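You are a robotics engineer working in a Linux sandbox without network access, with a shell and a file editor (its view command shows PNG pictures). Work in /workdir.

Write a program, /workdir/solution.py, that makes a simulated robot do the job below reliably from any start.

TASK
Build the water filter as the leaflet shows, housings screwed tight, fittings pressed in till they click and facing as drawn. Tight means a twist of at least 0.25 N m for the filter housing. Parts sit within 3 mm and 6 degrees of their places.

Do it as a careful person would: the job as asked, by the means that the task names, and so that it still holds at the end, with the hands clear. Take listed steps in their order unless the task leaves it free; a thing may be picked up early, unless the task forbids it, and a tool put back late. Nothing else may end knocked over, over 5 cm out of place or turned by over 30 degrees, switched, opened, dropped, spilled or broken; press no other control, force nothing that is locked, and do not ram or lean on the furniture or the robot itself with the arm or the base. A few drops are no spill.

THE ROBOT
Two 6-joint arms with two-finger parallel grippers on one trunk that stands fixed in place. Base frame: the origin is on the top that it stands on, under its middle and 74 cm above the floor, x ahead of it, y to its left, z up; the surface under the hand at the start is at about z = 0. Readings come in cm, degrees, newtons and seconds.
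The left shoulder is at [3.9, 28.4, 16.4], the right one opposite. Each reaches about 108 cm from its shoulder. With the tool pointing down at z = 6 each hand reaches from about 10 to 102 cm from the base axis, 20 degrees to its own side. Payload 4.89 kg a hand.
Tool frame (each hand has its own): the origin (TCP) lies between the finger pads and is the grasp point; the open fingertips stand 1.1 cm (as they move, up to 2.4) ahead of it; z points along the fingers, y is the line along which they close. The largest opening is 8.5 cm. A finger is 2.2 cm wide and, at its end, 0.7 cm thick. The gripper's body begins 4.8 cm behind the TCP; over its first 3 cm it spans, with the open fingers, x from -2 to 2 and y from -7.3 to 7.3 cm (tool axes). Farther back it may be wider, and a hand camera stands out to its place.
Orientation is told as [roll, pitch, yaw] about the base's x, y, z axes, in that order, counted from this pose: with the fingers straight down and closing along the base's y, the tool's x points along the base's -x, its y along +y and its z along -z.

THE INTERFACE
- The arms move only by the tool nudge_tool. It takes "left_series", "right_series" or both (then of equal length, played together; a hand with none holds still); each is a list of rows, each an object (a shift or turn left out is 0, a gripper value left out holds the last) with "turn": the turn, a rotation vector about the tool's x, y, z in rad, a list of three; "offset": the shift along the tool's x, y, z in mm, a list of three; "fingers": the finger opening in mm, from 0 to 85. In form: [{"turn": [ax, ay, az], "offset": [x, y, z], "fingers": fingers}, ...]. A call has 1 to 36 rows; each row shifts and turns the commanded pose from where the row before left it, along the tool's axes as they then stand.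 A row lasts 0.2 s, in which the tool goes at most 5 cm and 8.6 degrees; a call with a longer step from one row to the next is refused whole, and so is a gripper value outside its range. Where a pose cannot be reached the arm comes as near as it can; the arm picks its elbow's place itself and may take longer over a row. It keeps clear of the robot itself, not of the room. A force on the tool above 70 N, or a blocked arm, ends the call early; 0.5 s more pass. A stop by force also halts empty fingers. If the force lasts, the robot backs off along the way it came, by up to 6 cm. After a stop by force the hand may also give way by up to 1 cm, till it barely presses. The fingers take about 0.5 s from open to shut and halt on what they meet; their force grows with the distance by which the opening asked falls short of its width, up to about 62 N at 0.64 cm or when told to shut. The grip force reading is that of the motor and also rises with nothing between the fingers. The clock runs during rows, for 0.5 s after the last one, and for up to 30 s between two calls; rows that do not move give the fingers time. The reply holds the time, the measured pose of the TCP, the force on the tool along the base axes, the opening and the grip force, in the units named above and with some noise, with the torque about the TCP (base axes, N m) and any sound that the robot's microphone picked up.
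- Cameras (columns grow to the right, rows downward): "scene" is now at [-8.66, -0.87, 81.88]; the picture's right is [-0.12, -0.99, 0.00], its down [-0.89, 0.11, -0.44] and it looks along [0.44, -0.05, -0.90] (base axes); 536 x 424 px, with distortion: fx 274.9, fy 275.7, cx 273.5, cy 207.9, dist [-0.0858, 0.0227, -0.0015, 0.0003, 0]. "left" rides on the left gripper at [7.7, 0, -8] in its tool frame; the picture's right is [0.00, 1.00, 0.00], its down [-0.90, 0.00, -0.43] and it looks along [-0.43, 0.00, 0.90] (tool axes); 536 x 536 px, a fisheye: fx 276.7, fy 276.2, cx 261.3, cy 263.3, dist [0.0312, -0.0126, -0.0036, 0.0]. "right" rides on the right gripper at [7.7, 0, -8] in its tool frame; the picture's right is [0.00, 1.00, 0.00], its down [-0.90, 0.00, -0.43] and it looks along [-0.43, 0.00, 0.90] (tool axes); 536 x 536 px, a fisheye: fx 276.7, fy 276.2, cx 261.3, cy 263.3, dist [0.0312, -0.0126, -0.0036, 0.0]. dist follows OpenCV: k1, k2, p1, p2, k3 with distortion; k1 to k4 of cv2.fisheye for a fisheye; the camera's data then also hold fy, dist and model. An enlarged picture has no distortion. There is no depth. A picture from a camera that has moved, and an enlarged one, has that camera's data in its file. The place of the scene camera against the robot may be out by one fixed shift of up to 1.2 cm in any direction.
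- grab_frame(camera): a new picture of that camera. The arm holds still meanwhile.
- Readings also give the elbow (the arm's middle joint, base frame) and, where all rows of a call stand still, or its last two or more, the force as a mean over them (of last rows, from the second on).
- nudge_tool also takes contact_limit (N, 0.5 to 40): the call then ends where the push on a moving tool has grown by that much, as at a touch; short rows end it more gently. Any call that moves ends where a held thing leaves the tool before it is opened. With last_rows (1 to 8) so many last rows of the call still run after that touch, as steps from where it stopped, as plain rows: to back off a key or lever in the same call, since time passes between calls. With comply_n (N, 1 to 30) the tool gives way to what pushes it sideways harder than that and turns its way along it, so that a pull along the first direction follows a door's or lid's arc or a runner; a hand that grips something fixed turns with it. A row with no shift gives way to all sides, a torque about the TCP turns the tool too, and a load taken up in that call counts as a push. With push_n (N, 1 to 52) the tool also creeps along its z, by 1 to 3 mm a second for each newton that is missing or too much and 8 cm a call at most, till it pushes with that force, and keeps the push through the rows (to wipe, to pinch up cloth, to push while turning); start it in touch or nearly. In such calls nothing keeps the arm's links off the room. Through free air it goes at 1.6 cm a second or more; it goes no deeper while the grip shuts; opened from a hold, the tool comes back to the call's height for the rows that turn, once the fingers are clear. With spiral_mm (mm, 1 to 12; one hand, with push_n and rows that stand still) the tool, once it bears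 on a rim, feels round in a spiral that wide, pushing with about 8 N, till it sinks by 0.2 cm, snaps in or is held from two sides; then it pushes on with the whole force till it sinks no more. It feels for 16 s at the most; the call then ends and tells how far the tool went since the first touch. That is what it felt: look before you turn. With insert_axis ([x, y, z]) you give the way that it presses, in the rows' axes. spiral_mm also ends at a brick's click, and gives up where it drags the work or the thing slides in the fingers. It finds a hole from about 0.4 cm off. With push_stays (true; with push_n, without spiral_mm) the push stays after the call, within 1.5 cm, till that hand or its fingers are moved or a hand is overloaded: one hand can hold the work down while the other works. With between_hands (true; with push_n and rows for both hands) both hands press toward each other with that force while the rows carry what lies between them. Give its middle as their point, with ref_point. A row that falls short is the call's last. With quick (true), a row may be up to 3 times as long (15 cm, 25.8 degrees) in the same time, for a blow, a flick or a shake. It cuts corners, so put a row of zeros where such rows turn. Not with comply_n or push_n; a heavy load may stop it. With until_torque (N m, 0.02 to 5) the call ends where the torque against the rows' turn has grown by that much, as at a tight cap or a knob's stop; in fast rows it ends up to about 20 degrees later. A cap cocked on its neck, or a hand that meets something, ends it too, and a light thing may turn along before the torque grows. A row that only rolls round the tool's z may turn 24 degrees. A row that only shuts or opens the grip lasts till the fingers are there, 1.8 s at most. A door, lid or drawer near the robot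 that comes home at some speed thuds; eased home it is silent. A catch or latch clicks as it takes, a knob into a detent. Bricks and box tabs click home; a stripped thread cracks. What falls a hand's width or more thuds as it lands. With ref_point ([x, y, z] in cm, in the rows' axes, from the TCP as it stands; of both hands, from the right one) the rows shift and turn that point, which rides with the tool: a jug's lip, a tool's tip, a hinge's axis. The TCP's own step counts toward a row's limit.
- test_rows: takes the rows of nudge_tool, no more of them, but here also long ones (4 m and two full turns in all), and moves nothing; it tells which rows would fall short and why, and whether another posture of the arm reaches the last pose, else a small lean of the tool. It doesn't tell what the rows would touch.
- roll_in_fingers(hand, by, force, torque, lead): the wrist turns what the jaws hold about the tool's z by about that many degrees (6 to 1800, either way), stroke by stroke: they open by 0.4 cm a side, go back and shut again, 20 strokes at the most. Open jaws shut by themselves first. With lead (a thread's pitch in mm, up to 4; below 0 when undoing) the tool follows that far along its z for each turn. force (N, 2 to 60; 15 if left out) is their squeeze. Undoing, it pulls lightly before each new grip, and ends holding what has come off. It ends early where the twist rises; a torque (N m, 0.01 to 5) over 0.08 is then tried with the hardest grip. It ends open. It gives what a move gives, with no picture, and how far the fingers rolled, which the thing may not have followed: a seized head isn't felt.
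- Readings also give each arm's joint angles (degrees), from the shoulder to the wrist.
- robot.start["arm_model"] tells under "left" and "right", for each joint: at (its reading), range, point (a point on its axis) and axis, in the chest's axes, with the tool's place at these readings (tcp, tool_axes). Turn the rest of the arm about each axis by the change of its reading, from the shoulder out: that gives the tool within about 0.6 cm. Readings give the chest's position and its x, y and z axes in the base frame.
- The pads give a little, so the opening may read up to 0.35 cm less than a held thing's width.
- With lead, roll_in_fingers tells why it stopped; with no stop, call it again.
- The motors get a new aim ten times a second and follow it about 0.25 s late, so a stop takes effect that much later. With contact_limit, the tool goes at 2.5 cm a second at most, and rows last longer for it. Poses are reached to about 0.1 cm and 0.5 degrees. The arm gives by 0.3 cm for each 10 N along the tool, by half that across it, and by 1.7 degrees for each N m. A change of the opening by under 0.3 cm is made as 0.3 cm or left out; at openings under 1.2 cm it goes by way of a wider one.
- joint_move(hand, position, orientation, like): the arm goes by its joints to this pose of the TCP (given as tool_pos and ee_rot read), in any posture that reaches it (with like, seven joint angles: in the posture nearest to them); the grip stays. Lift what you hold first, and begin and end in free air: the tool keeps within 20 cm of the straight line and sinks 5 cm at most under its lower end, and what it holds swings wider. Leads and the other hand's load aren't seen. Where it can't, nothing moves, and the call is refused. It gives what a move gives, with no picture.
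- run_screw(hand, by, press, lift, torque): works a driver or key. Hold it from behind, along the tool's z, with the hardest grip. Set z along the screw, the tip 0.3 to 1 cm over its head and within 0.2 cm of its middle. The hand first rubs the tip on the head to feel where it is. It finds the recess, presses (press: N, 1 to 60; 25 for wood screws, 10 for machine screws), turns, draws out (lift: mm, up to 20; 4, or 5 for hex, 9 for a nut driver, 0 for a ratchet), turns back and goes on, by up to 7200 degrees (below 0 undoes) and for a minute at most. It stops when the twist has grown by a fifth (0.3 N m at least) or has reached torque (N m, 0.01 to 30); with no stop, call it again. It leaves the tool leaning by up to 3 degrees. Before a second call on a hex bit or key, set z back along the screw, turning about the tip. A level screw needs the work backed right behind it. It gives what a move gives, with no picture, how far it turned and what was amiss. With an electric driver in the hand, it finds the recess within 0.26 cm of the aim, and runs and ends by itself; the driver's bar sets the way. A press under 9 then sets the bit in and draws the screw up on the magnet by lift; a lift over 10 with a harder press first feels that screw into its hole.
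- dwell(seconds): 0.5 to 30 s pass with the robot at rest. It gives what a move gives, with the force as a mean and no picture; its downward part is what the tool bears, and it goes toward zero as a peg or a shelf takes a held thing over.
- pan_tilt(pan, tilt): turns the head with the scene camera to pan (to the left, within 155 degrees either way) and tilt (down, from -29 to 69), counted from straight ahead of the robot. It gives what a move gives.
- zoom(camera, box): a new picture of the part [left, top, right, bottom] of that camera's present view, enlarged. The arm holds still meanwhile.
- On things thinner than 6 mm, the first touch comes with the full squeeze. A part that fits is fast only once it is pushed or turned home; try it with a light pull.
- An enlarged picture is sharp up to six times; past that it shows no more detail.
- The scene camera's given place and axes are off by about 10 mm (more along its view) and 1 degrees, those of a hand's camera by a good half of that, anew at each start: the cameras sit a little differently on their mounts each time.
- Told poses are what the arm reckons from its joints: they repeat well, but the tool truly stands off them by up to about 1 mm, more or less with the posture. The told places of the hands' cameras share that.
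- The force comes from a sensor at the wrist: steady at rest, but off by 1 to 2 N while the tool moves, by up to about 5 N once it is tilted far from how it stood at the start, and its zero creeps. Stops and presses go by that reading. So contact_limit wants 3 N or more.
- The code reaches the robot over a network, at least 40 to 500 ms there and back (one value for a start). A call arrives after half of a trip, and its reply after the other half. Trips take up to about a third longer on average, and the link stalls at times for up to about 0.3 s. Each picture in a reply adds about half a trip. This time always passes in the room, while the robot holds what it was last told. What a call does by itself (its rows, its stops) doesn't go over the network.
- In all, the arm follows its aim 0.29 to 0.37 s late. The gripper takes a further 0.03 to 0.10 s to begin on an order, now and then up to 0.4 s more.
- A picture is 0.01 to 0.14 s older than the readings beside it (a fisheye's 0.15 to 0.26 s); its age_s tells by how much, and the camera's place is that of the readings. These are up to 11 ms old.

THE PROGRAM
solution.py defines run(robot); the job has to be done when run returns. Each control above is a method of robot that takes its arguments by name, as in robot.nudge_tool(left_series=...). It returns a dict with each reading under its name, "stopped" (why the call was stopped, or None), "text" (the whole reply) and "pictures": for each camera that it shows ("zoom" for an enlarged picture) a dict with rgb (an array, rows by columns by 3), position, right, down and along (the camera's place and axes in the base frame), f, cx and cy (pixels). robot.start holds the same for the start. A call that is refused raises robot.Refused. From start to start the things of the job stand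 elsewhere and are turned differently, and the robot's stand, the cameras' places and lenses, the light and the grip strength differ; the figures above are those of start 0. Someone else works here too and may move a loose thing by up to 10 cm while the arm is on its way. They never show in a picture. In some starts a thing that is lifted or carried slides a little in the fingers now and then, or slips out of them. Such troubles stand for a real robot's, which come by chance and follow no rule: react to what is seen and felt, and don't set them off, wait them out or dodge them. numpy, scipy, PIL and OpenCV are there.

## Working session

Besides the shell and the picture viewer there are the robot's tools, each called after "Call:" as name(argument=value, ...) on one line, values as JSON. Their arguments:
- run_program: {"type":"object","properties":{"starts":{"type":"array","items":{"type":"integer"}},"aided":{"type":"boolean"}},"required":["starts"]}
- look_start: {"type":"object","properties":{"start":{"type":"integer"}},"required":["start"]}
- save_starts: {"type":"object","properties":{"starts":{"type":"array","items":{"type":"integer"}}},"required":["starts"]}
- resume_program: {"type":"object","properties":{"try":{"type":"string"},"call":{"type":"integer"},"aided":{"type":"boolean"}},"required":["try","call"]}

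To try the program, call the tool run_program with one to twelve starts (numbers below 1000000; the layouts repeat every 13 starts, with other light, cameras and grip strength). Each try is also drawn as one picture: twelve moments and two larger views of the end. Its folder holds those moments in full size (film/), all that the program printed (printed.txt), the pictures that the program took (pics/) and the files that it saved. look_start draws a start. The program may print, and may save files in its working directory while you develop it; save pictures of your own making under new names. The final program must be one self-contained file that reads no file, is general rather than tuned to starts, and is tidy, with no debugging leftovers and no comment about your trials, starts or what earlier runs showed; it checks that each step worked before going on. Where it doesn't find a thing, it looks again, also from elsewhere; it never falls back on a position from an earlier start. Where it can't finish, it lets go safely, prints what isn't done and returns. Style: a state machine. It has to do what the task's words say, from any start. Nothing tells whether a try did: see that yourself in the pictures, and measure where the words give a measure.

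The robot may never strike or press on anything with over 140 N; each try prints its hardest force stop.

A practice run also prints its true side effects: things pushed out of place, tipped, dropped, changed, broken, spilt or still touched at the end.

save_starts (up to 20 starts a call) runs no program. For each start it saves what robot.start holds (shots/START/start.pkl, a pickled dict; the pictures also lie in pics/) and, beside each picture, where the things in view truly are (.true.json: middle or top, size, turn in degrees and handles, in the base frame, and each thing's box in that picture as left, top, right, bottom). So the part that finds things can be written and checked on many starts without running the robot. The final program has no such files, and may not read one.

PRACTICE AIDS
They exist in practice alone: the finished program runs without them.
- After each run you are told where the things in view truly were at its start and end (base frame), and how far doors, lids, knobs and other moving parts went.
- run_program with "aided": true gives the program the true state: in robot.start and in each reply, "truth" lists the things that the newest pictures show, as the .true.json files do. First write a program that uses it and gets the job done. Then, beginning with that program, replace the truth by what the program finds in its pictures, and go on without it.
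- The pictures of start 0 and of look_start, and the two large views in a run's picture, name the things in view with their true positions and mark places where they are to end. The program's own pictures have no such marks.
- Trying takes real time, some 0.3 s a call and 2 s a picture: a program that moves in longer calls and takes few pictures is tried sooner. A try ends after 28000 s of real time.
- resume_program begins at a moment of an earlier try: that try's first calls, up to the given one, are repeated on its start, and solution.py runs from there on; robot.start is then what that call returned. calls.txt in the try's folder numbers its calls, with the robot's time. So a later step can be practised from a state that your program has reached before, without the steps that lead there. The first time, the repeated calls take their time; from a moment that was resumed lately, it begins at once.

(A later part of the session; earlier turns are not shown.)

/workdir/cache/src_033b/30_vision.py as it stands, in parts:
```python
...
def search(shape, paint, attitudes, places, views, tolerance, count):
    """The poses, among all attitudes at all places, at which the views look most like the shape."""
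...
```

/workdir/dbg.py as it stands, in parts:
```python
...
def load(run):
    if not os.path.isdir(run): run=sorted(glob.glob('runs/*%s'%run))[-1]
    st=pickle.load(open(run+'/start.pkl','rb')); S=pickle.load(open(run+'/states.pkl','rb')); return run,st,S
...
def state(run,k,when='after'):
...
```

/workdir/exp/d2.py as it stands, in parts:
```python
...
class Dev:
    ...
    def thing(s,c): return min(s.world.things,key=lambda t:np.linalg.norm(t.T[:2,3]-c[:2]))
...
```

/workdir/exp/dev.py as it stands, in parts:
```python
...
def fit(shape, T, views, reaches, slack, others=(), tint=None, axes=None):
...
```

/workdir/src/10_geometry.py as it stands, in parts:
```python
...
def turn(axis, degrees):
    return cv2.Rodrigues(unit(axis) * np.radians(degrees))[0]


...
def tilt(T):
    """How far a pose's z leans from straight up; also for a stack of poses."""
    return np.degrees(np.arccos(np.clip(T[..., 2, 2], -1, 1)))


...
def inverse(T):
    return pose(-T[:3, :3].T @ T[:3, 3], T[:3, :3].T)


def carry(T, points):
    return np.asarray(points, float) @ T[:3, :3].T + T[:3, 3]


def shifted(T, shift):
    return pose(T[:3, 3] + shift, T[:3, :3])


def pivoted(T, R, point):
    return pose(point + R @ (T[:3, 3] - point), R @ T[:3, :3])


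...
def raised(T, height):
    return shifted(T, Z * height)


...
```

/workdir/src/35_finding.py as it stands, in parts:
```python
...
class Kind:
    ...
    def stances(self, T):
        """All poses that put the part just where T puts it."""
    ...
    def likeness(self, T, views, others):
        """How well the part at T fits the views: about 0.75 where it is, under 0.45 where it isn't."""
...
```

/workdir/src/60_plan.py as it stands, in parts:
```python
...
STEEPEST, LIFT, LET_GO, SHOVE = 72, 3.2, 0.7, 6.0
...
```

View /workdir/v/a.png

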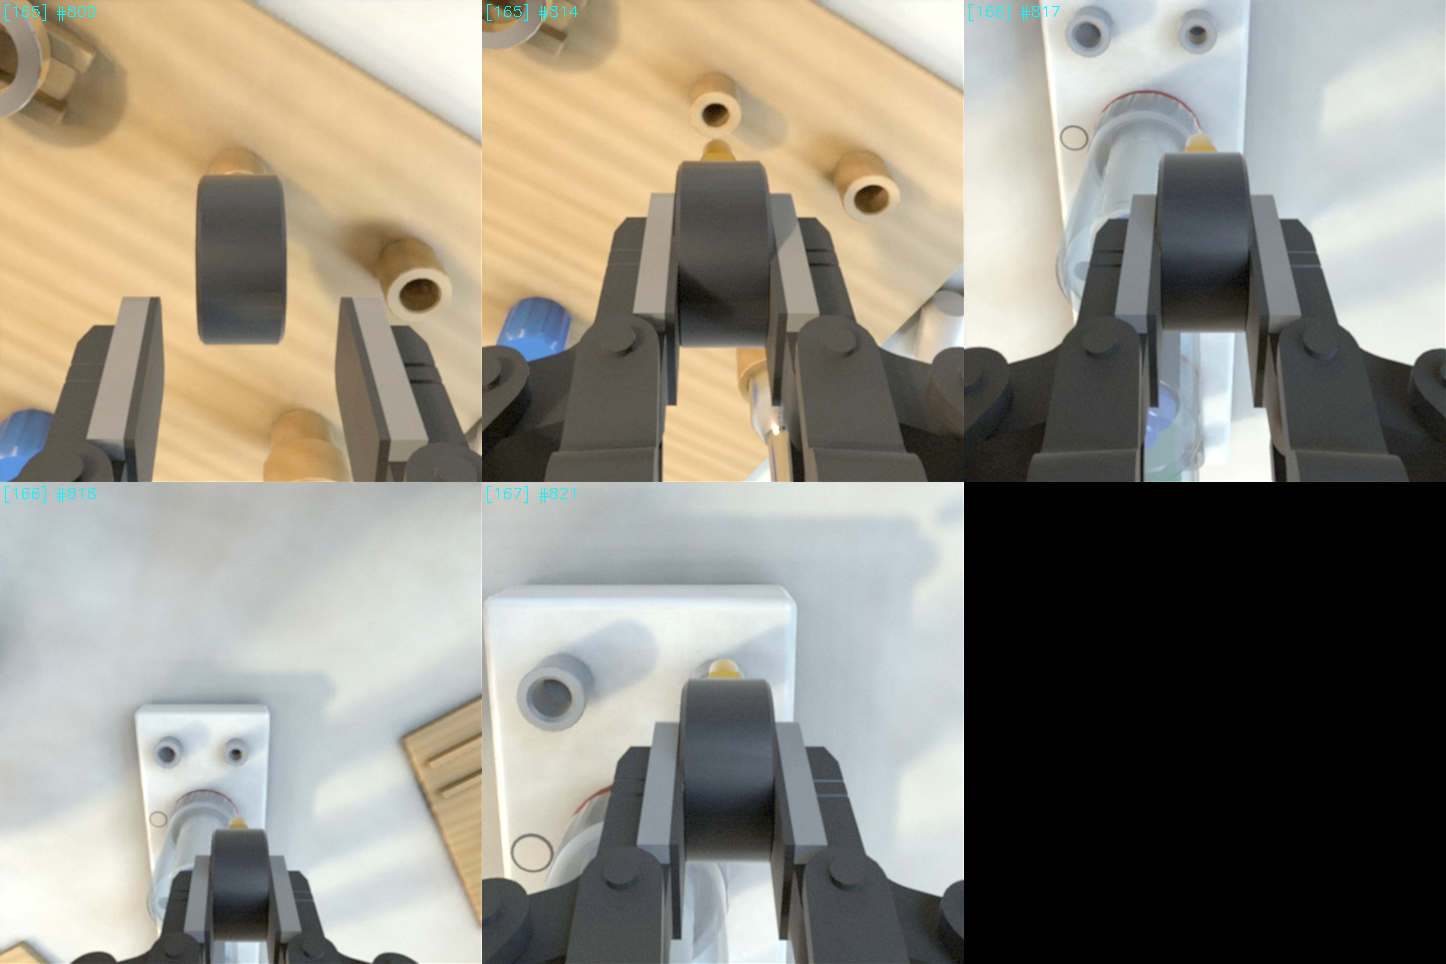

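View /workdir/v/b.png

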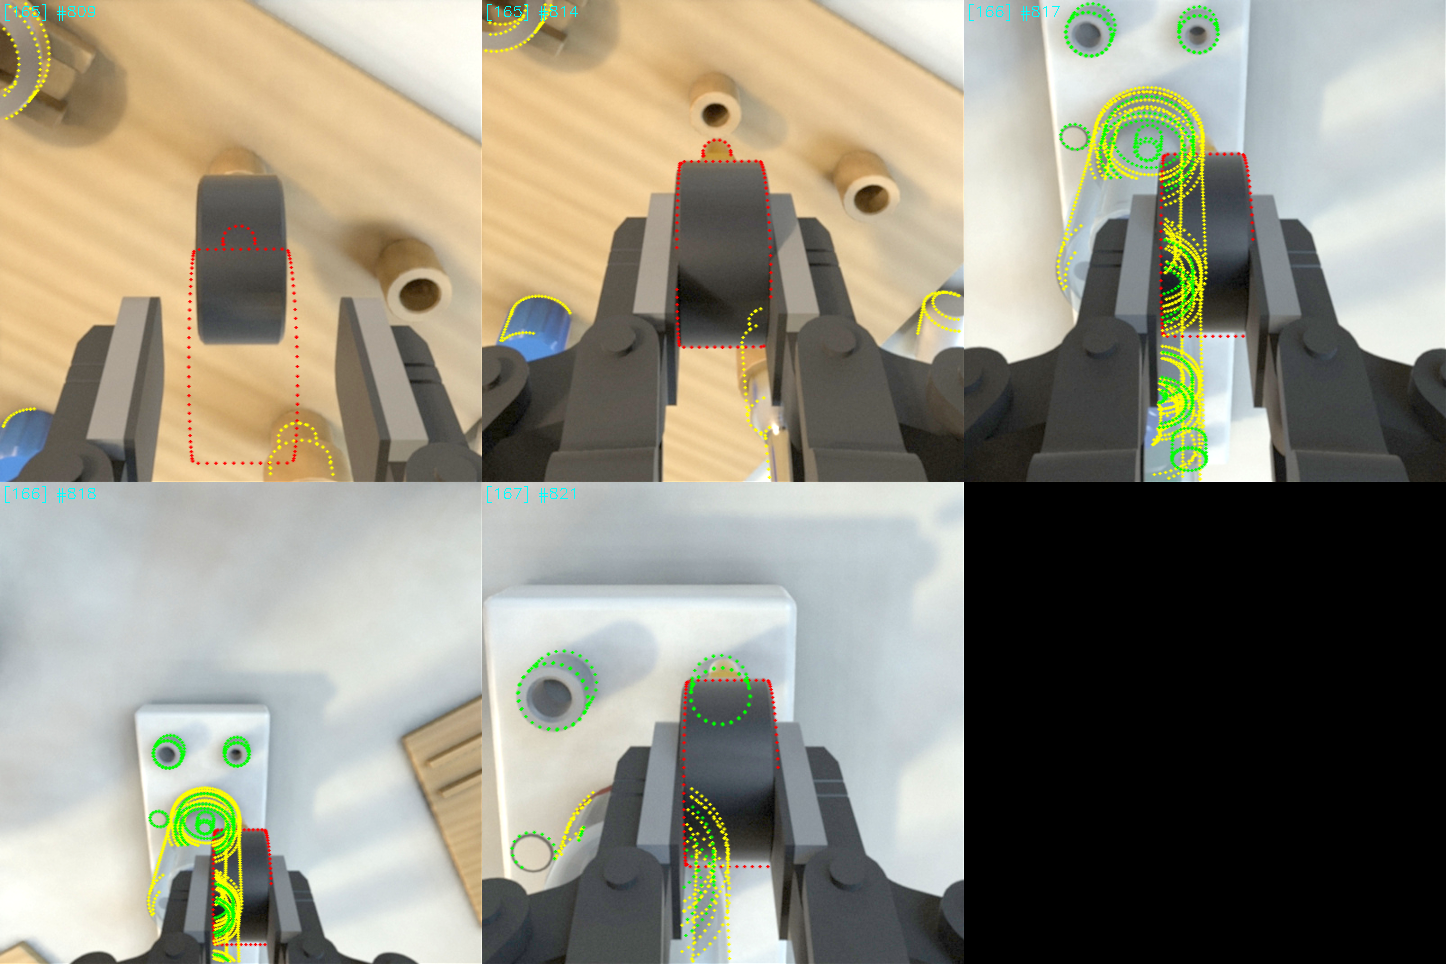

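```bash
cd /workdir; cat src/30_vision.py
```

```text
# --------------------------------------------------------------------------------------- vision

EDGE_STRENGTH, UNKNOWN, TRIES_PER_PLACE = 0.06, np.uint8(30), 6
PAINTS = {  # from the logarithms of red / green, blue / green and green, against the camera's white
    'red': lambda r, b, g: (r - 0.38) / 0.15,
    'blue': lambda r, b, g: np.minimum(b - r - 0.3, b - 0.05) / 0.2,
    'green': lambda r, b, g: np.minimum(-r - 0.2, -b - 0.12) / 0.12,
    'black': lambda r, b, g: np.minimum((-g - 0.65) / 0.3, (0.3 - np.hypot(r - 0.03, b + 0.03)) / 0.1),
    'white': lambda r, b, g: np.minimum((g + 1.2) / 0.35, (0.33 - np.hypot(r - 0.03, b + 0.05)) / 0.1),
    'bluish': lambda r, b, g: (b - r - 0.02) / 0.15,
    'brass': lambda r, b, g: np.minimum(-b - 0.45, r + 0.05) / 0.15,
    'clear': lambda r, b, g: np.minimum((g + 1.2) / 0.3, np.minimum(b - r + 0.28, 0.55 - b + r) / 0.18),
    'metal': lambda r, b, g: np.minimum(0.4 - np.abs(r), 0.3 - b) / 0.12,
    'wood': lambda r, b, g: (r - b - 0.2) / 0.15,
    'any': lambda r, b, g: np.ones_like(g),
}


class Camera:
    """What has been learnt about one camera: how it sits off its told place, and its white."""

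    def __init__(self, name, lens):
        self.name, self.lens = name, lens
        self.fix = np.eye(4)
        self.white = np.maximum(np.percentile(lens['rgb'].reshape(-1, 3), 85, axis=0), 20.0)

    def box_around(self, told, point, width):
        """The part of the full picture that shows a ball of that width around the point."""
        lens = self.lens
        centre = carry(inverse(told @ self.fix), point)
        a = np.linspace(0, 2 * np.pi, 12, endpoint=False)[:, None]
        rim = centre + width / 2 * (np.cos(a) * across(centre) + np.sin(a) * cross(unit(centre), across(centre)))
        off = np.linalg.norm(rim[:, :2], axis=1)
        theta = np.minimum(np.arctan2(off, rim[:, 2]), 1.0)
        r = theta if lens['model'] == 'fisheye' else np.tan(theta)
        r = r * (1 + lens['dist'][0] * r ** 2 + lens['dist'][1] * r ** 4)
        pixels = unit(rim[:, :2]) * r[:, None] * (lens['f'], lens['fy']) + (lens['cx'], lens['cy'])
        middle, half = (pixels.min(axis=0) + pixels.max(axis=0)) / 2, max(np.ptp(pixels, axis=0).max() / 2, 45)
        limit = np.array(lens['rgb'].shape[1::-1])
        half = np.minimum(half, limit / 2)
        middle = np.clip(middle, half, limit - half)
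        return [int(v) for v in np.r_[middle - half, middle + half]]


def told_pose(picture):
    axes = np.array([picture['right'], picture['down'], picture['along']]).T
    return pose(picture['position'], Rotation.from_matrix(axes).as_matrix())


class View:
    """An enlarged picture, with the camera's told pose and the pieces of the robot (shape, pose) that may stand in it."""

    def __init__(self, camera, picture, told, robot_pieces):
        self.camera, self.told, self.robot_pieces, self.rgb = camera, told, robot_pieces, picture['rgb']
        self.f, self.middle = picture['f'], np.array([picture['cx'], picture['cy']])
        self.limit = np.array(self.rgb.shape[1::-1]) - 1
        self.tones = cv2.GaussianBlur(np.log(self.rgb.astype(np.float32) + 16), (0, 0), 0.9)
        self.cache = {}

    @property
    def T(self):
        return self.told @ self.camera.fix

    @property
    def eye(self):
        return self.T[:3, 3]

    def project(self, points):
        local = carry(inverse(self.T), points)
        return local[..., :2] / np.maximum(local[..., 2:], 0.1) * self.f + self.middle

    def on_plane(self, pixels, height):
        """The points at that height which show at the pixels."""
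        flat = (np.asarray(pixels, float) - self.middle) / self.f
        ray = np.concatenate([flat, np.ones(flat.shape[:-1] + (1,))], axis=-1) @ self.T[:3, :3].T
        return self.eye + ray * (height - self.eye[2]) / np.minimum(ray[..., 2:], -1e-3)

    def inside(self, pixels, border=3):
        return ((pixels > border) & (pixels < self.limit - border)).all(axis=-1)

    def hidden(self, points, others=()):
        """Which points lie behind the robot or behind one of the other bodies (shape, pose)."""
        behind = np.zeros(len(points), bool)
        for shape, T in list(others) + self.robot_pieces:
            back = inverse(T)
            behind |= shape.first_hit(carry(back, self.eye), carry(back, points), -0.05) < 0.999
        return behind

    def edge_planes(self, blur):
        """For each of eight directions, how near each pixel is to a clear edge that runs that way."""
        key = round(2 * blur) / 2
        if key not in self.cache:
            gx, gy = (cv2.Sobel(self.tones, cv2.CV_32F, k, 1 - k) / 4 for k in (1, 0))
            xx, yy, xy = (np.sum(a * b, axis=2) for a, b in ((gx, gx), (gy, gy), (gx, gy)))
            way, strength = 0.5 * np.arctan2(2 * xy, xx - yy), np.sqrt(np.hypot(xx - yy, 2 * xy))
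            pixels, step = self.pixels(), np.dstack([np.cos(way), np.sin(way)])
            ridge = (strength >= sample(strength, pixels + step)) & (strength >= sample(strength, pixels - step))
            clear = ridge * strength ** 2 / (strength ** 2 + (1.5 * EDGE_STRENGTH) ** 2)
            planes, skip = [], 1 + int(key / 4)
            for k in range(8):
                plane = (clear * np.exp(-(np.sin(way - k * np.pi / 8) / 0.4) ** 4)).astype(np.float32)
                plane = cv2.dilate(plane, np.ones((skip, skip)))[skip // 2::skip, skip // 2::skip]
                for axis in (0, 1):
                    plane = np.max([np.roll(plane, d, axis) * np.float32(np.exp(-0.5 * (d * skip / key) ** 2))
                                    for d in range(-int(2 * key / skip), int(2 * key / skip) + 1)], axis=0)
                planes.append(self.masked(cv2.resize(plane, clear.shape[::-1])))
            self.cache[key] = np.array(planes)
        return self.cache[key]

    def paint_plane(self, paint):
        """How well each pixel fits a paint."""
        if paint not in self.cache:
            red, green, blue = np.moveaxis(self.tones - np.log(self.camera.white + 16), 2, 0)
            fits = np.clip(PAINTS[paint](red - green, blue - green, green), 0, 1)
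            self.cache[paint] = self.masked(fits.astype(np.float32))
        return self.cache[paint]

    def pixels(self):
        return np.dstack(np.meshgrid(*(np.arange(n + 1, dtype=np.float32) for n in self.limit)))

    def masked(self, plane):
        """The plane in per cent, with a frame round it; the frame and whatever the robot covers tell nothing."""
        if 'robot' not in self.cache:
            coarse = self.pixels()[4::8, 4::8]
            covered = self.hidden(self.on_plane(coarse, 0).reshape(-1, 3)).reshape(coarse.shape[:2])
            self.cache['robot'] = cv2.resize(np.uint8(covered), plane.shape[::-1]) > 0
        return np.pad(np.where(self.cache['robot'], UNKNOWN, np.uint8(100 * plane + 0.5)), 1, constant_values=UNKNOWN)

    def indices(self, places, offsets):
        """Where each offset from each place shows, as indices into a framed plane."""
        places = carry(inverse(self.T), places).astype(np.float32)[:, None]
        offsets = (offsets @ self.T[:3, :3]).astype(np.float32)
        scale = np.float32(self.f) / np.maximum(places[..., 2] + offsets[:, 2], np.float32(1))
        column, row = (np.clip((places[..., k] + offsets[:, k]) * scale + np.float32(self.middle[k] + 1.5),
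                               0, int(self.limit[k]) + 2).astype(np.int32) for k in (0, 1))
        return row * int(self.limit[0] + 3) + column


def sample(image, pixels):
    pixels = np.asarray(pixels, np.float32)
    return cv2.remap(image, pixels[..., 0], pixels[..., 1], cv2.INTER_LINEAR, borderMode=cv2.BORDER_REPLICATE)


class Outline:
    """The lines of a shape that show in a view, as points in the shape's frame.

    side is 1 or -1 where a line parts the shape from what lies behind it (the sign tells on which
    side the shape is), and 0 on inner lines."""

    def __init__(self, view, shape, T, others=()):
        self.view = view
        eye = carry(inverse(T), view.eye)
        points, along = shape.contour(eye)
        normal = cross(along, unit(points - eye))
        keep = (np.linalg.norm(normal, axis=1) > 0.15) & view.inside(view.project(carry(T, points)))
        keep[keep] = shape.opaque.first_hit(eye, points[keep], 0.025) > 1
        self.expected = max(keep.sum(), 1)
        keep[keep] = ~view.hidden(carry(T, points[keep]), others)
        self.points, self.along = points[keep], along[keep]
        nudge = 0.16 * unit(normal[keep])
        self.side = (np.isfinite(shape.first_hit(eye, self.points - nudge)).astype(int)
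                     - np.isfinite(shape.first_hit(eye, self.points + nudge)))

    def match(self, T, reach, tint=None):
        """Looks across each line for the nearest clear edge, about `reach` far.

        With a tint (weights of red, green and blue), an outer line only takes an edge at which the
        tint is higher on the shape's side. Returns the points, the directions in which they have
        to move, how far, and how clear the edge was."""
        view, points = self.view, carry(T, self.points)
        if not len(points):
            return points, points, np.zeros(0), np.zeros(0)
        normal = unit(cross(self.along @ T[:3, :3].T, points - view.eye))
        pixels = view.project(points)
        forward = unit(view.project(points + 0.01 * self.along @ T[:3, :3].T) - pixels)
        stride = (view.project(points + 0.01 * normal) - pixels) / 0.01
        sideways = forward[:, ::-1] * (1, -1)
        scale = (stride * sideways).sum(axis=1)
        sideways, scale = sideways * np.sign(scale)[:, None], np.abs(scale)
        spread = np.maximum(reach * scale, 1.2)[:, None]
        half = int(min(2.5 * spread.max(), 70)) + 3
        steps = np.arange(-half, half + 1.0)
        line = pixels[:, None] + sideways[:, None] * steps[:, None]
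        tones = sum(sample(view.tones, line + shift * forward[:, None]) for shift in (-1.7, 0, 1.7)) / 3
        rise = tones[:, 2:] - tones[:, :-2]
        strength = np.linalg.norm(rise, axis=2)
        peak = (strength[:, 1:-1] >= strength[:, 2:]) & (strength[:, 1:-1] > strength[:, :-2])
        clear = peak * strength[:, 1:-1] ** 2 / (strength[:, 1:-1] ** 2 + EDGE_STRENGTH ** 2)
        if tint is not None:
            agrees = -self.side[:, None] * (rise[:, 1:-1] @ unit(tint)) / (strength[:, 1:-1] + 1e-6)
            clear = clear * np.where(self.side[:, None] == 0, 1, np.clip(0.4 + 2.5 * agrees, 0.1, 1))
        rows = np.arange(len(points))
        best = (clear * np.exp(-0.5 * (steps[2:-2] / spread) ** 2)).argmax(axis=1)
        before, here, after = (strength[rows, best + k] for k in range(3))
        offset = steps[2:-2][best] + np.clip((after - before) / np.maximum(4 * here - 2 * (before + after), 1e-6), -1, 1)
        weight = clear[rows, best] * np.exp(-0.5 * (offset / (1.5 * spread[:, 0])) ** 2)
        return points, normal, offset / scale, weight


def robust_solve(lever, miss, weight, reach, stiffness, drift):
    """The step that best moves edge points by `miss`, against springs that hold the unknowns at home."""
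    step = np.zeros(lever.shape[1])
    for width in (2.0, 1.0, 0.6):
        w = weight / (1 + ((miss - lever @ step) / (width * reach)) ** 2) / max(reach, 0.08) ** 2
        step = np.linalg.solve(lever.T @ (w[:, None] * lever) + np.diag(stiffness),
                               lever.T @ (w * miss) - stiffness * drift)
    return step


def fit(shape, T, views, reaches, slack, others=(), tint=None, axes=None):
    """Moves a shape until its lines lie on the edges of the views.

    slack tells how far it may be off: three shifts and three turns, along the given axes."""
    axes = np.eye(3) if axes is None else axes
    stiffness = 4 / (np.array(slack, float) * np.repeat([1, np.pi / 180], 3) + 1e-6) ** 2
    drift = np.zeros(6)
    for reach in reaches:
        outlines = [Outline(view, shape, T, others) for view in views]
        for _ in range(2):
            points, normal, miss, weight = map(np.concatenate, zip(*(o.match(T, reach, tint) for o in outlines)))
            centre = carry(T, shape.centre)
            lever = np.c_[normal @ axes, cross(points - centre, normal) @ axes]
            step = robust_solve(lever, miss, weight, reach, stiffness, drift)
            drift += step
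            T = twisted(T, np.r_[axes @ step[:3], axes @ step[3:]], centre)
    return T


def agreement(shape, T, views, others=(), tint=None, reach=0.05):
    """The share of a shape's visible lines that lie on edges, and the share that is visible."""
    outlines = [Outline(view, shape, T, others) for view in views]
    weight = np.concatenate([o.match(T, reach, tint)[3] for o in outlines])
    worth = np.concatenate([np.where(o.side == 0, 0.5, 1) for o in outlines])
    return weight @ worth / (worth.sum() + 5), len(weight) / sum(o.expected for o in outlines)


def refit(shape, T, views, slack, others=()):
    """Fits a shape that is known to within a few mm. Returns its agreement and its pose.

    If much of it shows and yet it fits badly, the fit is tried from places round about as well."""
    found = []
    for shift in [0 * Z, *ring(0 * Z, Z, 0.2)[::2], *ring(0 * Z, Z, 0.45)]:
        seen = fit(shape, shifted(T, shift), views, [0.15, 0.08, 0.05, 0.03], slack, others)
        on_edges, visible = agreement(shape, seen, views, others)
        found.append((on_edges - 0.1 * np.linalg.norm((seen - T)[:3, 3]), seen))
        if on_edges > 0.76 or (visible < 0.2 and len(found) == 1):
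            break
    return max(found, key=lambda pair: pair[0])


def painted(shape, T, views, paint, others=(), points=None):
    """The share of a shape's visible bulk, or of the given points on its outside, that has the paint."""
    found = []
    for view in views:
        seen = carry(T, shape.core() if points is None else points[shape.first_hit(carry(inverse(T), view.eye), points, 0.05) > 1])
        seen = seen[view.inside(view.project(seen)) & ~view.hidden(seen, others)]
        found.append(view.paint_plane(paint).ravel()[view.indices(seen, np.zeros((1, 3)))].ravel())
    found = np.concatenate(found)
    return (found.sum() / 100 + 0.8) / (len(found) + 2)


def search(shape, paint, attitudes, places, views, tolerance, count):
    """The poses, among all attitudes at all places, at which the views look most like the shape."""
    edges, paints = np.zeros((2, len(attitudes), len(places)), np.float32)
    side = 0.4 * np.linalg.norm(views[0].eye - places.mean(axis=0))
    block = np.unique((places[:, :2] - places[:, :2].min(axis=0)) // side, axis=0, return_inverse=True)[1].ravel()
    for view in views:
        planes = view.edge_planes(max(tolerance * view.f / np.linalg.norm(view.eye - places.mean(axis=0)), 1.5))
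        for chosen in (np.flatnonzero(block == k) for k in range(block.max() + 1)):
            middle = places[chosen].mean(axis=0)
            for k, A in enumerate(attitudes):
                eye = carry(inverse(A), view.eye - middle)
                points, along = shape.contour(eye)
                some = np.unique(np.linspace(0, len(points) - 1, 110).astype(int))
                some = some[shape.opaque.first_hit(eye, points[some], 0.025) > 1]
                points, along = carry(A, points[some]), along[some] @ A[:3, :3].T
                run = view.project(middle + points + 0.1 * along) - view.project(middle + points)
                way = np.round(np.arctan2(run[:, 0], -run[:, 1]) * 8 / np.pi).astype(np.int32) % 8
                edges[k, chosen] += planes.ravel()[view.indices(places[chosen], points) + way * planes[0].size].mean(axis=1)
                if paint != 'any':
                    paints[k, chosen] += view.paint_plane(paint).ravel()[
                        view.indices(places[chosen], carry(A, shape.core()))].mean(axis=1)
    scores, found, tried = edges * (30 * len(views) + paints), [], np.zeros(len(places), int)
    probes = np.array([carry(A, shape.centre + np.vstack([np.diag(shape.extent), -np.diag(shape.extent)])) for A in attitudes])
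    while len(found) < count and scores.max() > 0:
        k, best = np.unravel_index(scores.argmax(), scores.shape)
        found.append(shifted(attitudes[k], places[best]))
        apart = places - places[best]
        near = np.flatnonzero(np.abs(apart).max(axis=1) <= 4 * tolerance)
        scores[:, near] *= np.abs(probes[:, None] + apart[near, None] - probes[k]).max(axis=(2, 3)) > 4 * tolerance
        tried += np.linalg.norm(apart, axis=1) < 8 * tolerance
        scores[:, tried >= TRIES_PER_PLACE] = 0
    return found


def grid(low, high, step, height=0.0):
    x, y = np.meshgrid(*(np.arange(a, b + 1e-6, step) for a, b in zip(low, high)))
    return np.c_[x.ravel(), y.ravel(), np.full(x.size, height)]


def spot(shape, T, views, span, yaws, tolerance, paint='any', count=3):
    """Finds a flat-lying shape within `span` of T. Returns its agreement and its pose."""
    attitudes = [pose(R=turn(Z, yaw) @ T[:3, :3]) for yaw in yaws]
    places = grid(T[:2, 3] - span, T[:2, 3] + span, 1.2 * tolerance, T[2, 3])
    slack = (2 * tolerance, 2 * tolerance, 0.01, 0.01, 0.01, 3)
    found = [fit(shape, T, views, tolerance * np.array([1, 0.5, 0.25]), slack)
             for T in search(shape, paint, attitudes, places, views, tolerance, count)]
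    return max(((agreement(shape, T, views, reach=tolerance / 4)[0] * painted(shape, T, views, paint), T) for T in found),
               key=lambda pair: pair[0])


def facing(base, view):
    """The base's pose or that pose turned end for end, whichever has the black dot where it shows."""
    dots = carry(base, [(dx, side * 3.7 + dy, SLAB_TOP) for side in (-1, 1) for dx in (-0.2, 0.2) for dy in (-0.2, 0.2)])
    front, back = sample(view.tones, view.project(dots)[None]).reshape(2, -1).mean(axis=1)
    return base if front < back else base @ flat_pose(0, 0, 180)


def adjust(camera, base, sights, reaches, anchors=None):
    """Moves the camera on its mount, and the base on the table, until the sights agree with the pictures.

    A sight is (view, shape, pose), with no pose for the base. With anchors (for each sight, where the
    shape stands before the camera), these take the place of the pictures."""
    stiffness, drift = 4 / np.r_[4, 4, 0.2, [1.0] * 3, [0.02] * 3] ** 2, np.zeros(9)
    for reach in np.repeat(reaches, 2):
        levers, misses, weights = [], [], []
        for k, (view, shape, known) in enumerate(sights):
            T = base if known is None else known
            outline = Outline(view, shape, T)
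            points, normal, miss, weight = outline.match(T, reach)
            if anchors:
                miss, weight = ((carry(view.T @ anchors[k], outline.points) - points) * normal).sum(axis=1), weight * 0 + 1
            on_base = np.c_[normal[:, :2], cross(points - base[:3, 3], normal)[:, 2]] * (known is None)
            levers.append(np.c_[on_base, -normal @ view.T[:3, :3], -cross(points - view.eye, normal) @ view.T[:3, :3]])
            misses.append(miss)
            weights.append(weight)
        step = robust_solve(np.vstack(levers), np.concatenate(misses), np.concatenate(weights), reach, stiffness, drift)
        drift += step
        base = twisted(base, np.r_[step[:2], 0, 0, 0, step[2]], base[:3, 3])
        camera.fix = camera.fix @ twisted(np.eye(4), step[3:], np.zeros(3))
    return base


def calibrate(camera, base, views, pad_view, pads, tool):
    """Finds how a hand's camera sits on its mount, from views of the base and of the finger pads.

    Returns the base's pose, and how well the worse of the two then agrees with the pictures."""
    camera.fix = np.eye(4)
    base = facing(spot(BASE, base, views[:1], 4, range(-8, 9, 2), 0.3)[1], views[0])
    seen = [spot(BASE, base, [view], 3, range(-4, 5, 2), 0.3)[1] for view in views]
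    anchors = [inverse(view.T) @ fit(BASE, T, [view], [0.15, 0.1], (1, 1, 1, 1, 1, 2)) for view, T in zip(views, seen)]
    sights = [(view, BASE, None) for view in views]
    base = adjust(camera, adjust(camera, seen[0], sights, [1, 0.3], anchors), sights, [0.15, 0.08])
    places = carry(tool, grid((-1, -1), (1, 1), 0.04))
    seen = [fit(pads, T, [pad_view], [0.05, 0.03], (0.2, 0.2, 0.5, 0.1, 0.1, 0.5), axes=tool[:3, :3])
            for T in search(pads, 'any', [pose(R=tool[:3, :3])], places, [pad_view], 0.04, 6)]
    seen = [base] * len(views) + [max(seen, key=lambda T: agreement(pads, T, [pad_view], reach=0.02)[0])]
    sights.append((pad_view, pads, tool))
    base = adjust(camera, base, sights, [0.2], [inverse(view.T) @ T for (view, _, _), T in zip(sights, seen)])
    base = adjust(camera, base, sights, [0.08, 0.05, 0.04])
    top = carry(base, [(x, y, SLAB_TOP) for x in (-11.7, -4.25, 4.25, 11.7) for y in (-3.5, 0, 3.5)])
    camera.white = np.percentile(np.vstack([sample(view.rgb, view.project(top)[None])[0] for view in views]), 60, axis=0)
    return base, min(agreement(BASE, base, views)[0], agreement(pads, tool, [pad_view], reach=0.02)[0])
```

```bash
cd /workdir; grep -h "measure_grip" runs/0[234]*_start*/log.txt | python3 -c "
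import sys,re,numpy as np
n=0
for l in sys.stdin:
    m=re.search(r'd\[(.*?)\] r\[(.*?)\]',l)
    if not m: continue
    d=np.array(m[1].split(),float); r=np.array(m[2].split(),float); n+=1
    if np.abs(d).max()>0.35 or np.abs(r).max()>7: print(l.strip()[:190])
print(n)" | tail -90
```

```text
measure_grip 0.78 d[ 0.16 -0.02 -0.32] r[-0.3 11.8 -0.3] w1.52 at [ 33.27 -21.57   4.39] t90.3 y-85 | true [35.4, -22.6, 4.6] t90 y94.0 err [0.05 0.25 0.16]
measure_grip 0.73 d[ 0.12 -0.03 -0.23] r[-0.3 11.1 -0.2] w1.52 at [ 19.93 -14.94   2.45] t90.1 y-90 | true [22.0, -16.1, 2.3] t90 y89.0 err [0.03 0.12 0.17]
measure_grip 0.78 d[0.01 0.04 0.61] r[ 0.1 -1.   0.2] w1.95 at [42.44 -5.54 14.35] t2.2 y-20 | true [43.5, -5.9, 16.6] t5 y161.0 err [-0.   -0.02 -0.2 ]
measure_grip 0.83 d[-0.04  0.07  0.47] r[ 0.2 -2.4  0.2] w1.95 at [42.45 -5.89  5.17] t1.5 y-20 | true [43.4, -6.2, 7.3] t3 y161.0 err [ 0.08 -0.07 -0.05]
measure_grip 0.70 d[ 0.48  0.07 -0.39] r[-0.   0.8  0.3] w1.58 at [27.61 -1.12 12.59] t0.3 y-6 | true [28.1, -1.3, 13.3] t1 y-170.0 err [-0.48  0.18  0.44]
measure_grip 0.67 d[ 0.49  0.09 -0.37] r[ 0.1 -0.3  0.3] w1.58 at [28.04 -1.16 12.14] t0.8 y-6 | true [28.5, -1.3, 12.8] t1 y-170.0 err [-0.47  0.14  0.49]
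measure_grip 0.78 d[ 0.2   0.13 -0.53] r[  0.1 -11.8   0.3] w1.58 at [28.55 -1.14 12.32] t11.6 y-6 | true [28.8, -1.3, 12.9] t2 y-170.0 err [-0.48  0.19  0.55]
measure_grip 0.53 d[ 0.14  0.03 -0.42] r[  0.1 -12.2  -0.1] w2.52 at [ 37.75 -12.01   8.78] t13.3 y105
measure_grip 0.67 d[ 0.18  0.03 -0.27] r[  0.2 -11.7  -0.1] w2.52 at [ 37.95 -11.73  14.93] t0.7 y-111
measure_grip 0.63 d[ 0.18  0.02 -0.23] r[  0.2 -11.   -0.1] w2.52 at [ 37.9  -11.99   5.46] t0.8 y-111
measure_grip 0.74 d[ 0.02  0.02 -0.46] r[ 0.1  1.2 -0. ] w0.67 at [28.78 23.2   5.49] t1.0 y90 | true [28.8, 23.1, 5.3] t179 y27.0 err [-0.02  0.09  0.44]
measure_grip 0.76 d[ 0.04  0.05 -0.49] r[ 0.1  1.6 -0. ] w0.67 at [18.48 -7.01  6.46] t0.7 y79 | true [18.5, -7.1, 6.3] t179 y16.0 err [-0.01  0.09  0.41]
measure_grip 0.76 d[ 0.02  0.06 -0.51] r[ 0.1  1.8 -0. ] w0.67 at [18.31 -6.97  5.51] t0.3 y78 | true [18.3, -7.1, 5.3] t178 y16.0 err [0.01 0.13 0.46]
measure_grip 0.73 d[ 0.41  0.   -0.47] r[ 0.2 -0.2  0. ] w1.59 at [24.9  -2.26 14.89] t1.2 y4 | true [25.4, -2.2, 15.5] t1 y20.0 err [-0.51 -0.04  0.54]
measure_grip 0.52 d[-0.51 -0.02  0.34] r[  0.2 -12.1   0.1] w1.55 at [41.01 -9.61  1.78] t52.7 y-120 | true [41.5, -8.7, 2.8] t64 y-77.0 err [-0.03 -0.12 -0.32]
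measure_grip 0.70 d[-1.01  0.02 -1.07] r[  0.1 -11.6   0.2] w5.40 at [33.36 -6.9   5.48] t11.4 y-55 | true [32.3, -5.6, 10.4] t1 y-73.0 err [ 0.49 -0.49 -0.01]
measure_grip 0.69 d[-1.02  0.04 -1.1 ] r[  0.1 -11.8   0.2] w5.40 at [32.39 -5.67  5.55] t0.3 y-55 | true [32.1, -5.6, 10.6] t5 y-74.0 err [ 0.29 -0.09 -0.05]
measure_grip 0.77 d[-1.32 -0.02 -0.85] r[  0.1 -10.1  -0. ] w5.40 at [33.99 -7.66 14.44] t11.2 y56 | true [32.9, -9.0, 19.8] t1 y72.0 err [ 0.54  0.53 -0.45]
measure_grip 0.70 d[-1.24 -0.04 -0.85] r[ 0.1 -9.8 -0. ] w5.40 at [33.06 -9.32 16.39] t0.6 y56 | true [32.6, -9.7, 21.9] t11 y72.0 err [ 0.48  0.42 -0.51]
measure_grip 0.74 d[-1.36 -0.01 -0.89] r[  0.1 -10.9   0. ] w5.40 at [33.05 -9.03 14.66] t0.9 y55 | true [32.6, -9.6, 20.2] t10 y72.0 err [ 0.42  0.5  -0.54]
measure_grip 0.75 d[ 0.02 -0.07  0.37] r[-0.4  0.1 -0.1] w5.32 at [33.07 -9.1  14.52] t0.4 y-19 | true [33.1, -9.0, 19.4] t1 y71.0 err [-0.05 -0.07  0.12]
measure_grip 0.79 d[ 0.06 -0.1   0.42] r[-0.4  0.8 -0.1] w5.32 at [33.21 -9.14  5.35] t0.6 y-19 | true [33.3, -9.0, 10.3] t1 y71.0 err [-0.04 -0.13  0.05]
measure_grip 0.65 d[1.27 0.   1.3 ] r[ 0.2 11.6  0.1] w5.32 at [ 33.1  -40.37   5.24] t79.0 y85 | true [32.7, -45.3, 6.9] t90 y-119.0 err [-0.02  0.04 -0.7 ]
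measure_grip 0.71 d[0.7 0.  1.5] r[ 0.2 10.8  0.1] w5.32 at [25.3  -6.06 14.54] t0.7 y86 | true [25.3, -5.8, 20.2] t8 y86.0 err [-0.01 -0.32 -0.66]
measure_grip 0.71 d[ 0.75 -0.02  1.52] r[ 0.1 11.5  0. ] w5.32 at [25.37 -6.43 14.8 ] t0.8 y86 | true [25.3, -6.0, 20.5] t7 y86.0 err [ 0.05 -0.37 -0.7 ]
measure_grip 0.70 d[0.71 0.02 1.55] r[ 0.2 11.3  0.1] w5.32 at [25.31 -6.28 15.17] t0.3 y86 | true [25.3, -6.0, 20.9] t8 y86.0 err [ 0.   -0.3  -0.73]
measure_grip 0.76 d[-0.1  -0.05  0.81] r[ 0.2 -0.4 -0.1] w5.32 at [17.64 -3.24  5.05] t0.8 y-139 | true [17.3, -3.4, 10.4] t1 y-139.0 err [ 0.4   0.19 -0.35]
measure_grip 0.75 d[-0.17 -0.07  0.9 ] r[ 0.3 -1.8 -0.2] w5.32 at [17.44 -3.5   5.36] t1.4 y-139 | true [16.9, -3.8, 10.7] t2 y-139.0 err [ 0.42  0.24 -0.35]
measure_grip 0.56 d[0.08 0.   0.67] r[0.1 1.2 0. ] w5.44 at [19.84  2.96 14.39] t2.8 y-144 | true [19.6, 2.9, 19.7] t2 y-159.0 err [ 0.44  0.2  -0.32]
measure_grip 0.69 d[ 0.23 -0.06  0.47] r[ 0.1  4.1 -0. ] w5.44 at [19.55  2.15  5.49] t3.0 y-143 | true [19.3, 2.1, 10.7] t2 y-159.0 err [ 0.46  0.22 -0.22]
measure_grip 0.60 d[ 0.09 -0.03  0.7 ] r[0.1 0.8 0. ] w5.44 at [19.94  2.66  5.38] t3.7 y-143 | true [19.3, 2.2, 10.7] t5 y-159.0 err [ 0.39  0.26 -0.33]
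measure_grip 0.65 d[ 0.15 -0.05  0.64] r[ 0.1  1.8 -0. ] w5.44 at [19.71  2.32  5.42] t1.4 y-143 | true [19.4, 2.2, 10.8] t1 y-158.0 err [ 0.41  0.2  -0.38]
measure_grip 0.58 d[-0.54 -0.02  0.18] r[  0.4 -12.3  -0.4] w1.57 at [40.38  6.61  2.24] t90.0 y-150 | true [40.1, 4.2, 2.4] t90 y31.0 err [ 0.45  0.08 -0.37]
measure_grip 0.81 d[-0.49  0.   -0.27] r[0.1 0.2 0.1] w3.33 at [32.04 -1.43  5.91] t0.8 y85 | true [32.1, -1.5, 9.5] t0 y119.0 err [-0.05  0.02  0.66]
measure_grip 0.78 d[-0.48 -0.02 -0.24] r[0.1 0.1 0.1] w3.33 at [32.   -1.56  5.55] t0.3 y85 | true [32.1, -1.6, 9.2] t0 y119.0 err [-0.12  0.04  0.6 ]
measure_grip 0.72 d[ 1.23 -0.01  1.35] r[ 0.2 11.9  0.2] w5.43 at [32.74  0.33  5.36] t11.7 y-109 | true [32.1, -1.2, 10.3] t0 y-94.0 err [ 0.31  0.58 -0.05]
measure_grip 0.73 d[1.28 0.   1.41] r[ 0.2 12.8  0.2] w5.43 at [31.92 -1.61  5.34] t0.6 y-109 | true [31.8, -1.9, 10.5] t5 y-93.0 err [ 0.12  0.24 -0.16]
measure_grip 0.74 d[-0.47  0.01  0.22] r[-0.1 -0.7  0.1] w3.29 at [46.42 -4.23  4.64] t1.3 y25 | true [46.0, -4.4, 5.3] t0 y26.0 err [ 0.41  0.17 -0.18]
measure_grip 0.77 d[-0.43  0.03  0.22] r[-0.1 -1.3  0.1] w3.29 at [46.17 -4.38  5.  ] t0.6 y26 | true [45.8, -4.6, 5.7] t1 y26.0 err [ 0.37  0.21 -0.22]
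measure_grip 0.69 d[ 0.13  0.1  -0.26] r[ 0.3 11.9  0.3] w1.96 at [ 11.62 -11.25   5.41] t12.2 y-158 | true [10.3, -11.6, 7.2] t1 y21.0 err [-0.04 -0.19  0.04]
measure_grip 0.75 d[ 0.12  0.14 -0.28] r[ 0.4 11.8  0.3] w1.96 at [ 11.38 -11.18   5.07] t0.3 y-158 | true [10.4, -11.4, 7.1] t12 y21.0 err [ 0.02 -0.17  0.07]
measure_grip 0.71 d[ 0.42 -0.07 -0.13] r[ 0.   2.  -0.2] w1.00 at [36.24  3.4  15.16] t0.4 y22
measure_grip 0.74 d[ 0.45 -0.02 -0.16] r[-0.   2.5 -0.1] w1.00 at [36.18  3.53  5.11] t1.0 y22
measure_grip 0.72 d[ 0.42 -0.   -0.16] r[-0.1  2.4 -0.1] w1.00 at [36.32  3.41  5.03] t0.4 y22
measure_grip 0.85 d[ 0.3  -0.03  0.32] r[ 0.1 10.4 -0.2] w4.16 at [ 33.38 -21.62   3.9 ] t89.5 y-85 | true [35.6, -22.6, 3.9] t91 y95.0 err [-0.03  0.17  0.23]
measure_grip 0.75 d[0.28 0.01 0.29] r[ 0.2 10.5 -0.3] w4.16 at [ 19.97 -14.96   2.52] t89.9 y-90 | true [22.1, -16.1, 2.2] t92 y90.0 err [-0.02  0.11  0.33]
measure_grip 0.83 d[ 0.55 -0.01  0.19] r[0.1 2.7 0.1] w3.27 at [18.38 -7.35 13.2 ] t2.4 y109 | true [18.3, -7.1, 17.2] t178 y50.0 err [ 0.02 -0.09  0.24]
measure_grip 0.79 d[ 0.55 -0.01  0.17] r[0.1 2.6 0.1] w3.27 at [18.18 -6.9   5.44] t0.2 y109 | true [18.2, -6.8, 9.4] t180 y50.0 err [-0.   -0.1   0.29]
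measure_grip 0.62 d[-0.18 -0.11 -0.37] r[-0.  -0.4  0. ] w3.27 at [ 14.54 -11.88  15.52] t0.7 y-102 | true [14.6, -11.8, 16.0] t0 y78.0 err [-0.06 -0.07 -0.  ]
measure_grip 0.63 d[-0.43 -0.11  0.2 ] r[-0.1 -2.4  0.1] w4.08 at [ 42.49 -14.93   2.29] t90.9 y90 | true [40.1, -13.8, 2.5] t91 y-90.0 err [ 0.29 -0.09 -0.24]
measure_grip 0.79 d[ 0.56 -0.09 -0.21] r[-0.5  2.5 -0.1] w1.96 at [40.59  2.57 15.38] t1.1 y2 | true [41.3, 2.5, 17.2] t1 y-179.0 err [0.29 0.09 0.3 ]
measure_grip 0.78 d[ 0.6  -0.13 -0.16] r[-0.6  3.2 -0. ] w1.96 at [40.12  2.57  4.94] t0.7 y2 | true [40.8, 2.5, 6.9] t2 y-179.0 err [0.34 0.11 0.16]
measure_grip 0.64 d[-1.61  0.03  1.17] r[  0.2 -11.3  -0.5] w1.80 at [47.35 -2.51  4.07] t10.5 y110 | true [45.9, -3.1, 8.3] t7 y-160.0 err [ 0.93  0.4  -1.24]
measure_grip 0.60 d[-1.61  0.05  1.19] r[  0.3 -11.4  -0.4] w1.80 at [46.11 -2.76  5.08] t0.3 y110 | true [45.4, -3.1, 9.5] t18 y-160.0 err [ 0.7   0.34 -1.38]
measure_grip 0.63 d[-0.45 -0.05  0.79] r[-0.2 -0.6 -0.4] w4.08 at [ 24.32 -29.47   2.05] t0.7 y-150 | true [23.4, -30.1, 4.9] t1 y30.0 err [ 0.01  0.13 -0.75]
measure_grip 0.63 d[-0.41 -0.06  0.82] r[-0.3 -0.6 -0.5] w4.08 at [ 24.5  -29.62   2.95] t0.3 y-151 | true [23.6, -30.2, 5.9] t1 y29.0 err [ 0.    0.07 -0.84]
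measure_grip 0.71 d[-0.09  0.05 -0.39] r[ 0.   0.2 -0.2] w3.28 at [11.05 -2.55 15.37] t0.1 y-148 | true [11.1, -2.5, 15.8] t0 y32.0 err [-0.05 -0.05  0.04]
measure_grip 0.31 d[-0.09  0.05 -0.39] r[ 0.   0.2 -0.2] w3.28 at [11.17 -2.38  5.12] t0.1 y-148 | true [11.2, -2.3, 5.6] t0 y32.0 err [-0.03 -0.08 -0.01]
measure_grip 0.65 d[0.03 0.01 0.44] r[0.2 3.4 0.2] w5.37 at [ 34.46 -18.49   3.63] t86.6 y-30 | true [30.0, -15.9, 3.9] t88 y-116.0 err [ 0.15 -0.07  0.03]
measure_grip 0.70 d[-0.52  0.05 -0.01] r[ -0.1 -10.3   0.2] w3.77 at [ 31.67 -39.     4.41] t5.9 y129 | true [32.1, -39.2, 7.3] t6 y-149.0 err [-0.26 -0.06  0.14]
measure_grip 0.69 d[-0.49  0.08 -0.03] r[-0.  -9.4  0.2] w3.77 at [ 31.97 -39.11   2.98] t0.3 y121 | true [32.3, -39.0, 5.9] t9 y-156.0 err [-0.34 -0.1   0.13]
measure_grip 0.71 d[-0.88  0.    0.14] r[  0.3 -12.7  -0.1] w1.80 at [18.74 14.83 14.88] t12.6 y-121 | true [18.0, 15.3, 17.7] t1 y-31.0 err [ 0.18 -0.11  0.15]
measure_grip 0.69 d[-0.88  0.    0.15] r[  0.3 -12.7  -0.1] w1.80 at [18.21 15.38  5.07] t0.2 y-121 | true [18.0, 15.5, 8.0] t13 y-31.0 err [ 0.22 -0.12  0.11]
measure_grip 0.72 d[ 0.04  0.   -0.14] r[ -0.1 -12.7   0.3] w4.19 at [ 49.89 -13.65   2.7 ] t89.9 y-150 | true [50.0, -16.0, 2.7] t90 y30.0 err [0.05 0.01 0.14]
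measure_grip 0.78 d[ 0.05  0.   -0.11] r[ -0.1 -13.6   0.2] w4.19 at [ 50.65 -13.78   6.67] t89.9 y-150 | true [50.8, -16.1, 6.4] t90 y30.0 err [ 0.   -0.01  0.19]
measure_grip 0.77 d[ 0.06 -0.   -0.1 ] r[ -0.  -13.9   0.2] w4.19 at [40.72  7.95  2.53] t90.1 y-120 | true [41.9, 6.0, 2.3] t90 y60.0 err [ 0.11 -0.    0.14]
measure_grip 0.63 d[-0.6  -0.03  0.15] r[ 0.   1.5 -0.2] w4.09 at [23.19  7.59  2.32] t88.4 y-60 | true [25.6, 7.7, 2.5] t90 y120.0 err [-0.07  0.02 -0.21]
2344
```

```bash
cd /workdir; cat > t56.py <<'E'
# in-hand slide readings: per-angle best score and error against the truth
import os,sys
os.environ['TOOL']='1'
from dbg import *
WORDS = {'gasket': 'gasket', 'white cartridge': 'white filter', 'black cartridge': 'black', 'green cartridge': 'green', 'plug': 'plug', 'housing': 'housing', 'gauge': 'gauge', 'elbow': 'elbow', 'knob': 'knob', 'collar': 'collar', 'spout': 'spout'}
def cases(run):
    run,st,S=load(run); firm=None
    for k,s in enumerate(S):
        if s['name'] not in('pick','bring','align') or not s['pics'] or s['after']['thing'] is None: continue
        if s['name']=='pick':
            firm=None
            if s['next']!='bring': continue
        elif firm is None: continue
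        b,V=state(run,k); kind=b.thing.kind
        if s['name']=='pick':
            T0=s['before']['things'][s['before']['thing']][1]; T1=b.thing.T; v=V[-1]
            T0=min(kind.stances(T0),key=lambda T:np.abs(T[:3,:3]-T1[:3,:3]).sum())
            firm=inverse(v.tool)@T1
            yield run,k,s['name'],kind,v,inverse(v.tool)@raised(T0,LIFT)
        else: yield run,k,s['name'],kind,V[0],firm
out=[]
for run in sys.argv[2:]:
    for run,k,name,kind,v,firm in cases(run):
        skew=np.degrees(0.05/kind.shape.size)
        def reading(grip):
            T=fit(kind.shape,v.tool@grip,[v],[0.15,0.08,0.05,0.03],(0.2,0.08,0.2,skew,5,skew),tint=kind.tint,axes=v.tool[:3,:3])
            return kind.likeness(T,[v],()),T
        tt=[t for t in v.truth or [] if WORDS[kind.name] in t['name'] and (kind.name=='collar' or 'collar' not in t['name'])]
        def err(T):
            if not tt: return ''
            c=carry(T,kind.shape.centre); t=min(tt,key=lambda t:np.linalg.norm(c-t['centre'])); return 'e%.2f t%.0f/%s'%(np.linalg.norm(c-t['centre']),tilt(T),t.get('tilt'))
        s0,T0=reading(firm)
        if s0>=0.72: continue
        R={a:[reading(shifted(pivoted(firm,turn(Y,a),1.5*Z),(x,0,z))) for x,z in itertools.product((-.5,0,.5),np.linspace(-.3,1.8,5))] for a in(-12,0,12)}
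        B={a:max(R[a],key=lambda p:p[0]) for a in R}
        if max(p[0] for p in B.values())<s0+0.1: continue
        print(run[5:],k,name,kind.name,'%.2f %s'%(s0,err(T0)),''.join(' | %d: %.2f %s'%(a,B[a][0],err(B[a][1])) for a in B),flush=True)
E
(python3 t56.py x runs/041_start9* > cache/t56a.txt 2>&1 &) ; python3 t56.py x runs/041_start10* runs/033_start8[3-6] > cache/t56b.txt 2>&1; sleep 20; cat cache/t56a.txt cache/t56b.txt
```

```text
041_start91 166 pick elbow 0.57 e0.27 t90/90  | -12: 0.87 e0.19 t90/90 | 0: 0.55 e0.11 t90/90 | 12: 0.64 e0.29 t90/90
041_start91 167 bring elbow 0.53 e0.28 t90/90  | -12: 0.72 e0.15 t90/90 | 0: 0.55 e0.48 t90/90 | 12: 0.63 e0.62 t90/90
041_start91 170 bring elbow 0.53 e0.27 t90/90  | -12: 0.76 e0.49 t90/90 | 0: 0.54 e0.69 t90/90 | 12: 0.63 e0.58 t90/90
041_start93 63 align green cartridge 0.66 e0.08 t0/179  | -12: 0.56 e0.07 t10/179 | 0: 0.79 e0.54 t1/179 | 12: 0.73 e0.48 t12/179
041_start96 201 pick spout 0.57   | -12: 0.68  | 0: 0.66  | 12: 0.55 
041_start97 167 bring elbow 0.31 e0.56 t90/90  | -12: 0.58 e0.08 t101/90 | 0: 0.63 e0.21 t88/90 | 12: 0.65 e0.24 t79/90
041_start101 53 align black cartridge 0.71 e0.08 t1/1  | -12: 0.72 e0.40 t9/1 | 0: 0.87 e0.44 t2/1 | 12: 0.69 e0.77 t11/1
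041_start103 166 bring gauge 0.53 e0.51 t1/1  | -12: 0.74 e0.28 t13/1 | 0: 0.74 e0.17 t1/1 | 12: 0.58 e0.33 t11/1
041_start103 167 align gauge 0.60 e0.37 t11/13  | -12: 0.71 e0.25 t1/13 | 0: 0.72 e0.09 t12/13 | 12: 0.51 e0.30 t24/13
033_start84 29 pick gasket 0.52 e0.17 t2/0  | -12: 0.69 e0.46 t7/0 | 0: 0.78 e0.21 t1/0 | 12: 0.53 e0.71 t11/0
033_start84 215 pick spout 0.57   | -12: 0.62  | 0: 0.72  | 12: 0.64 
```

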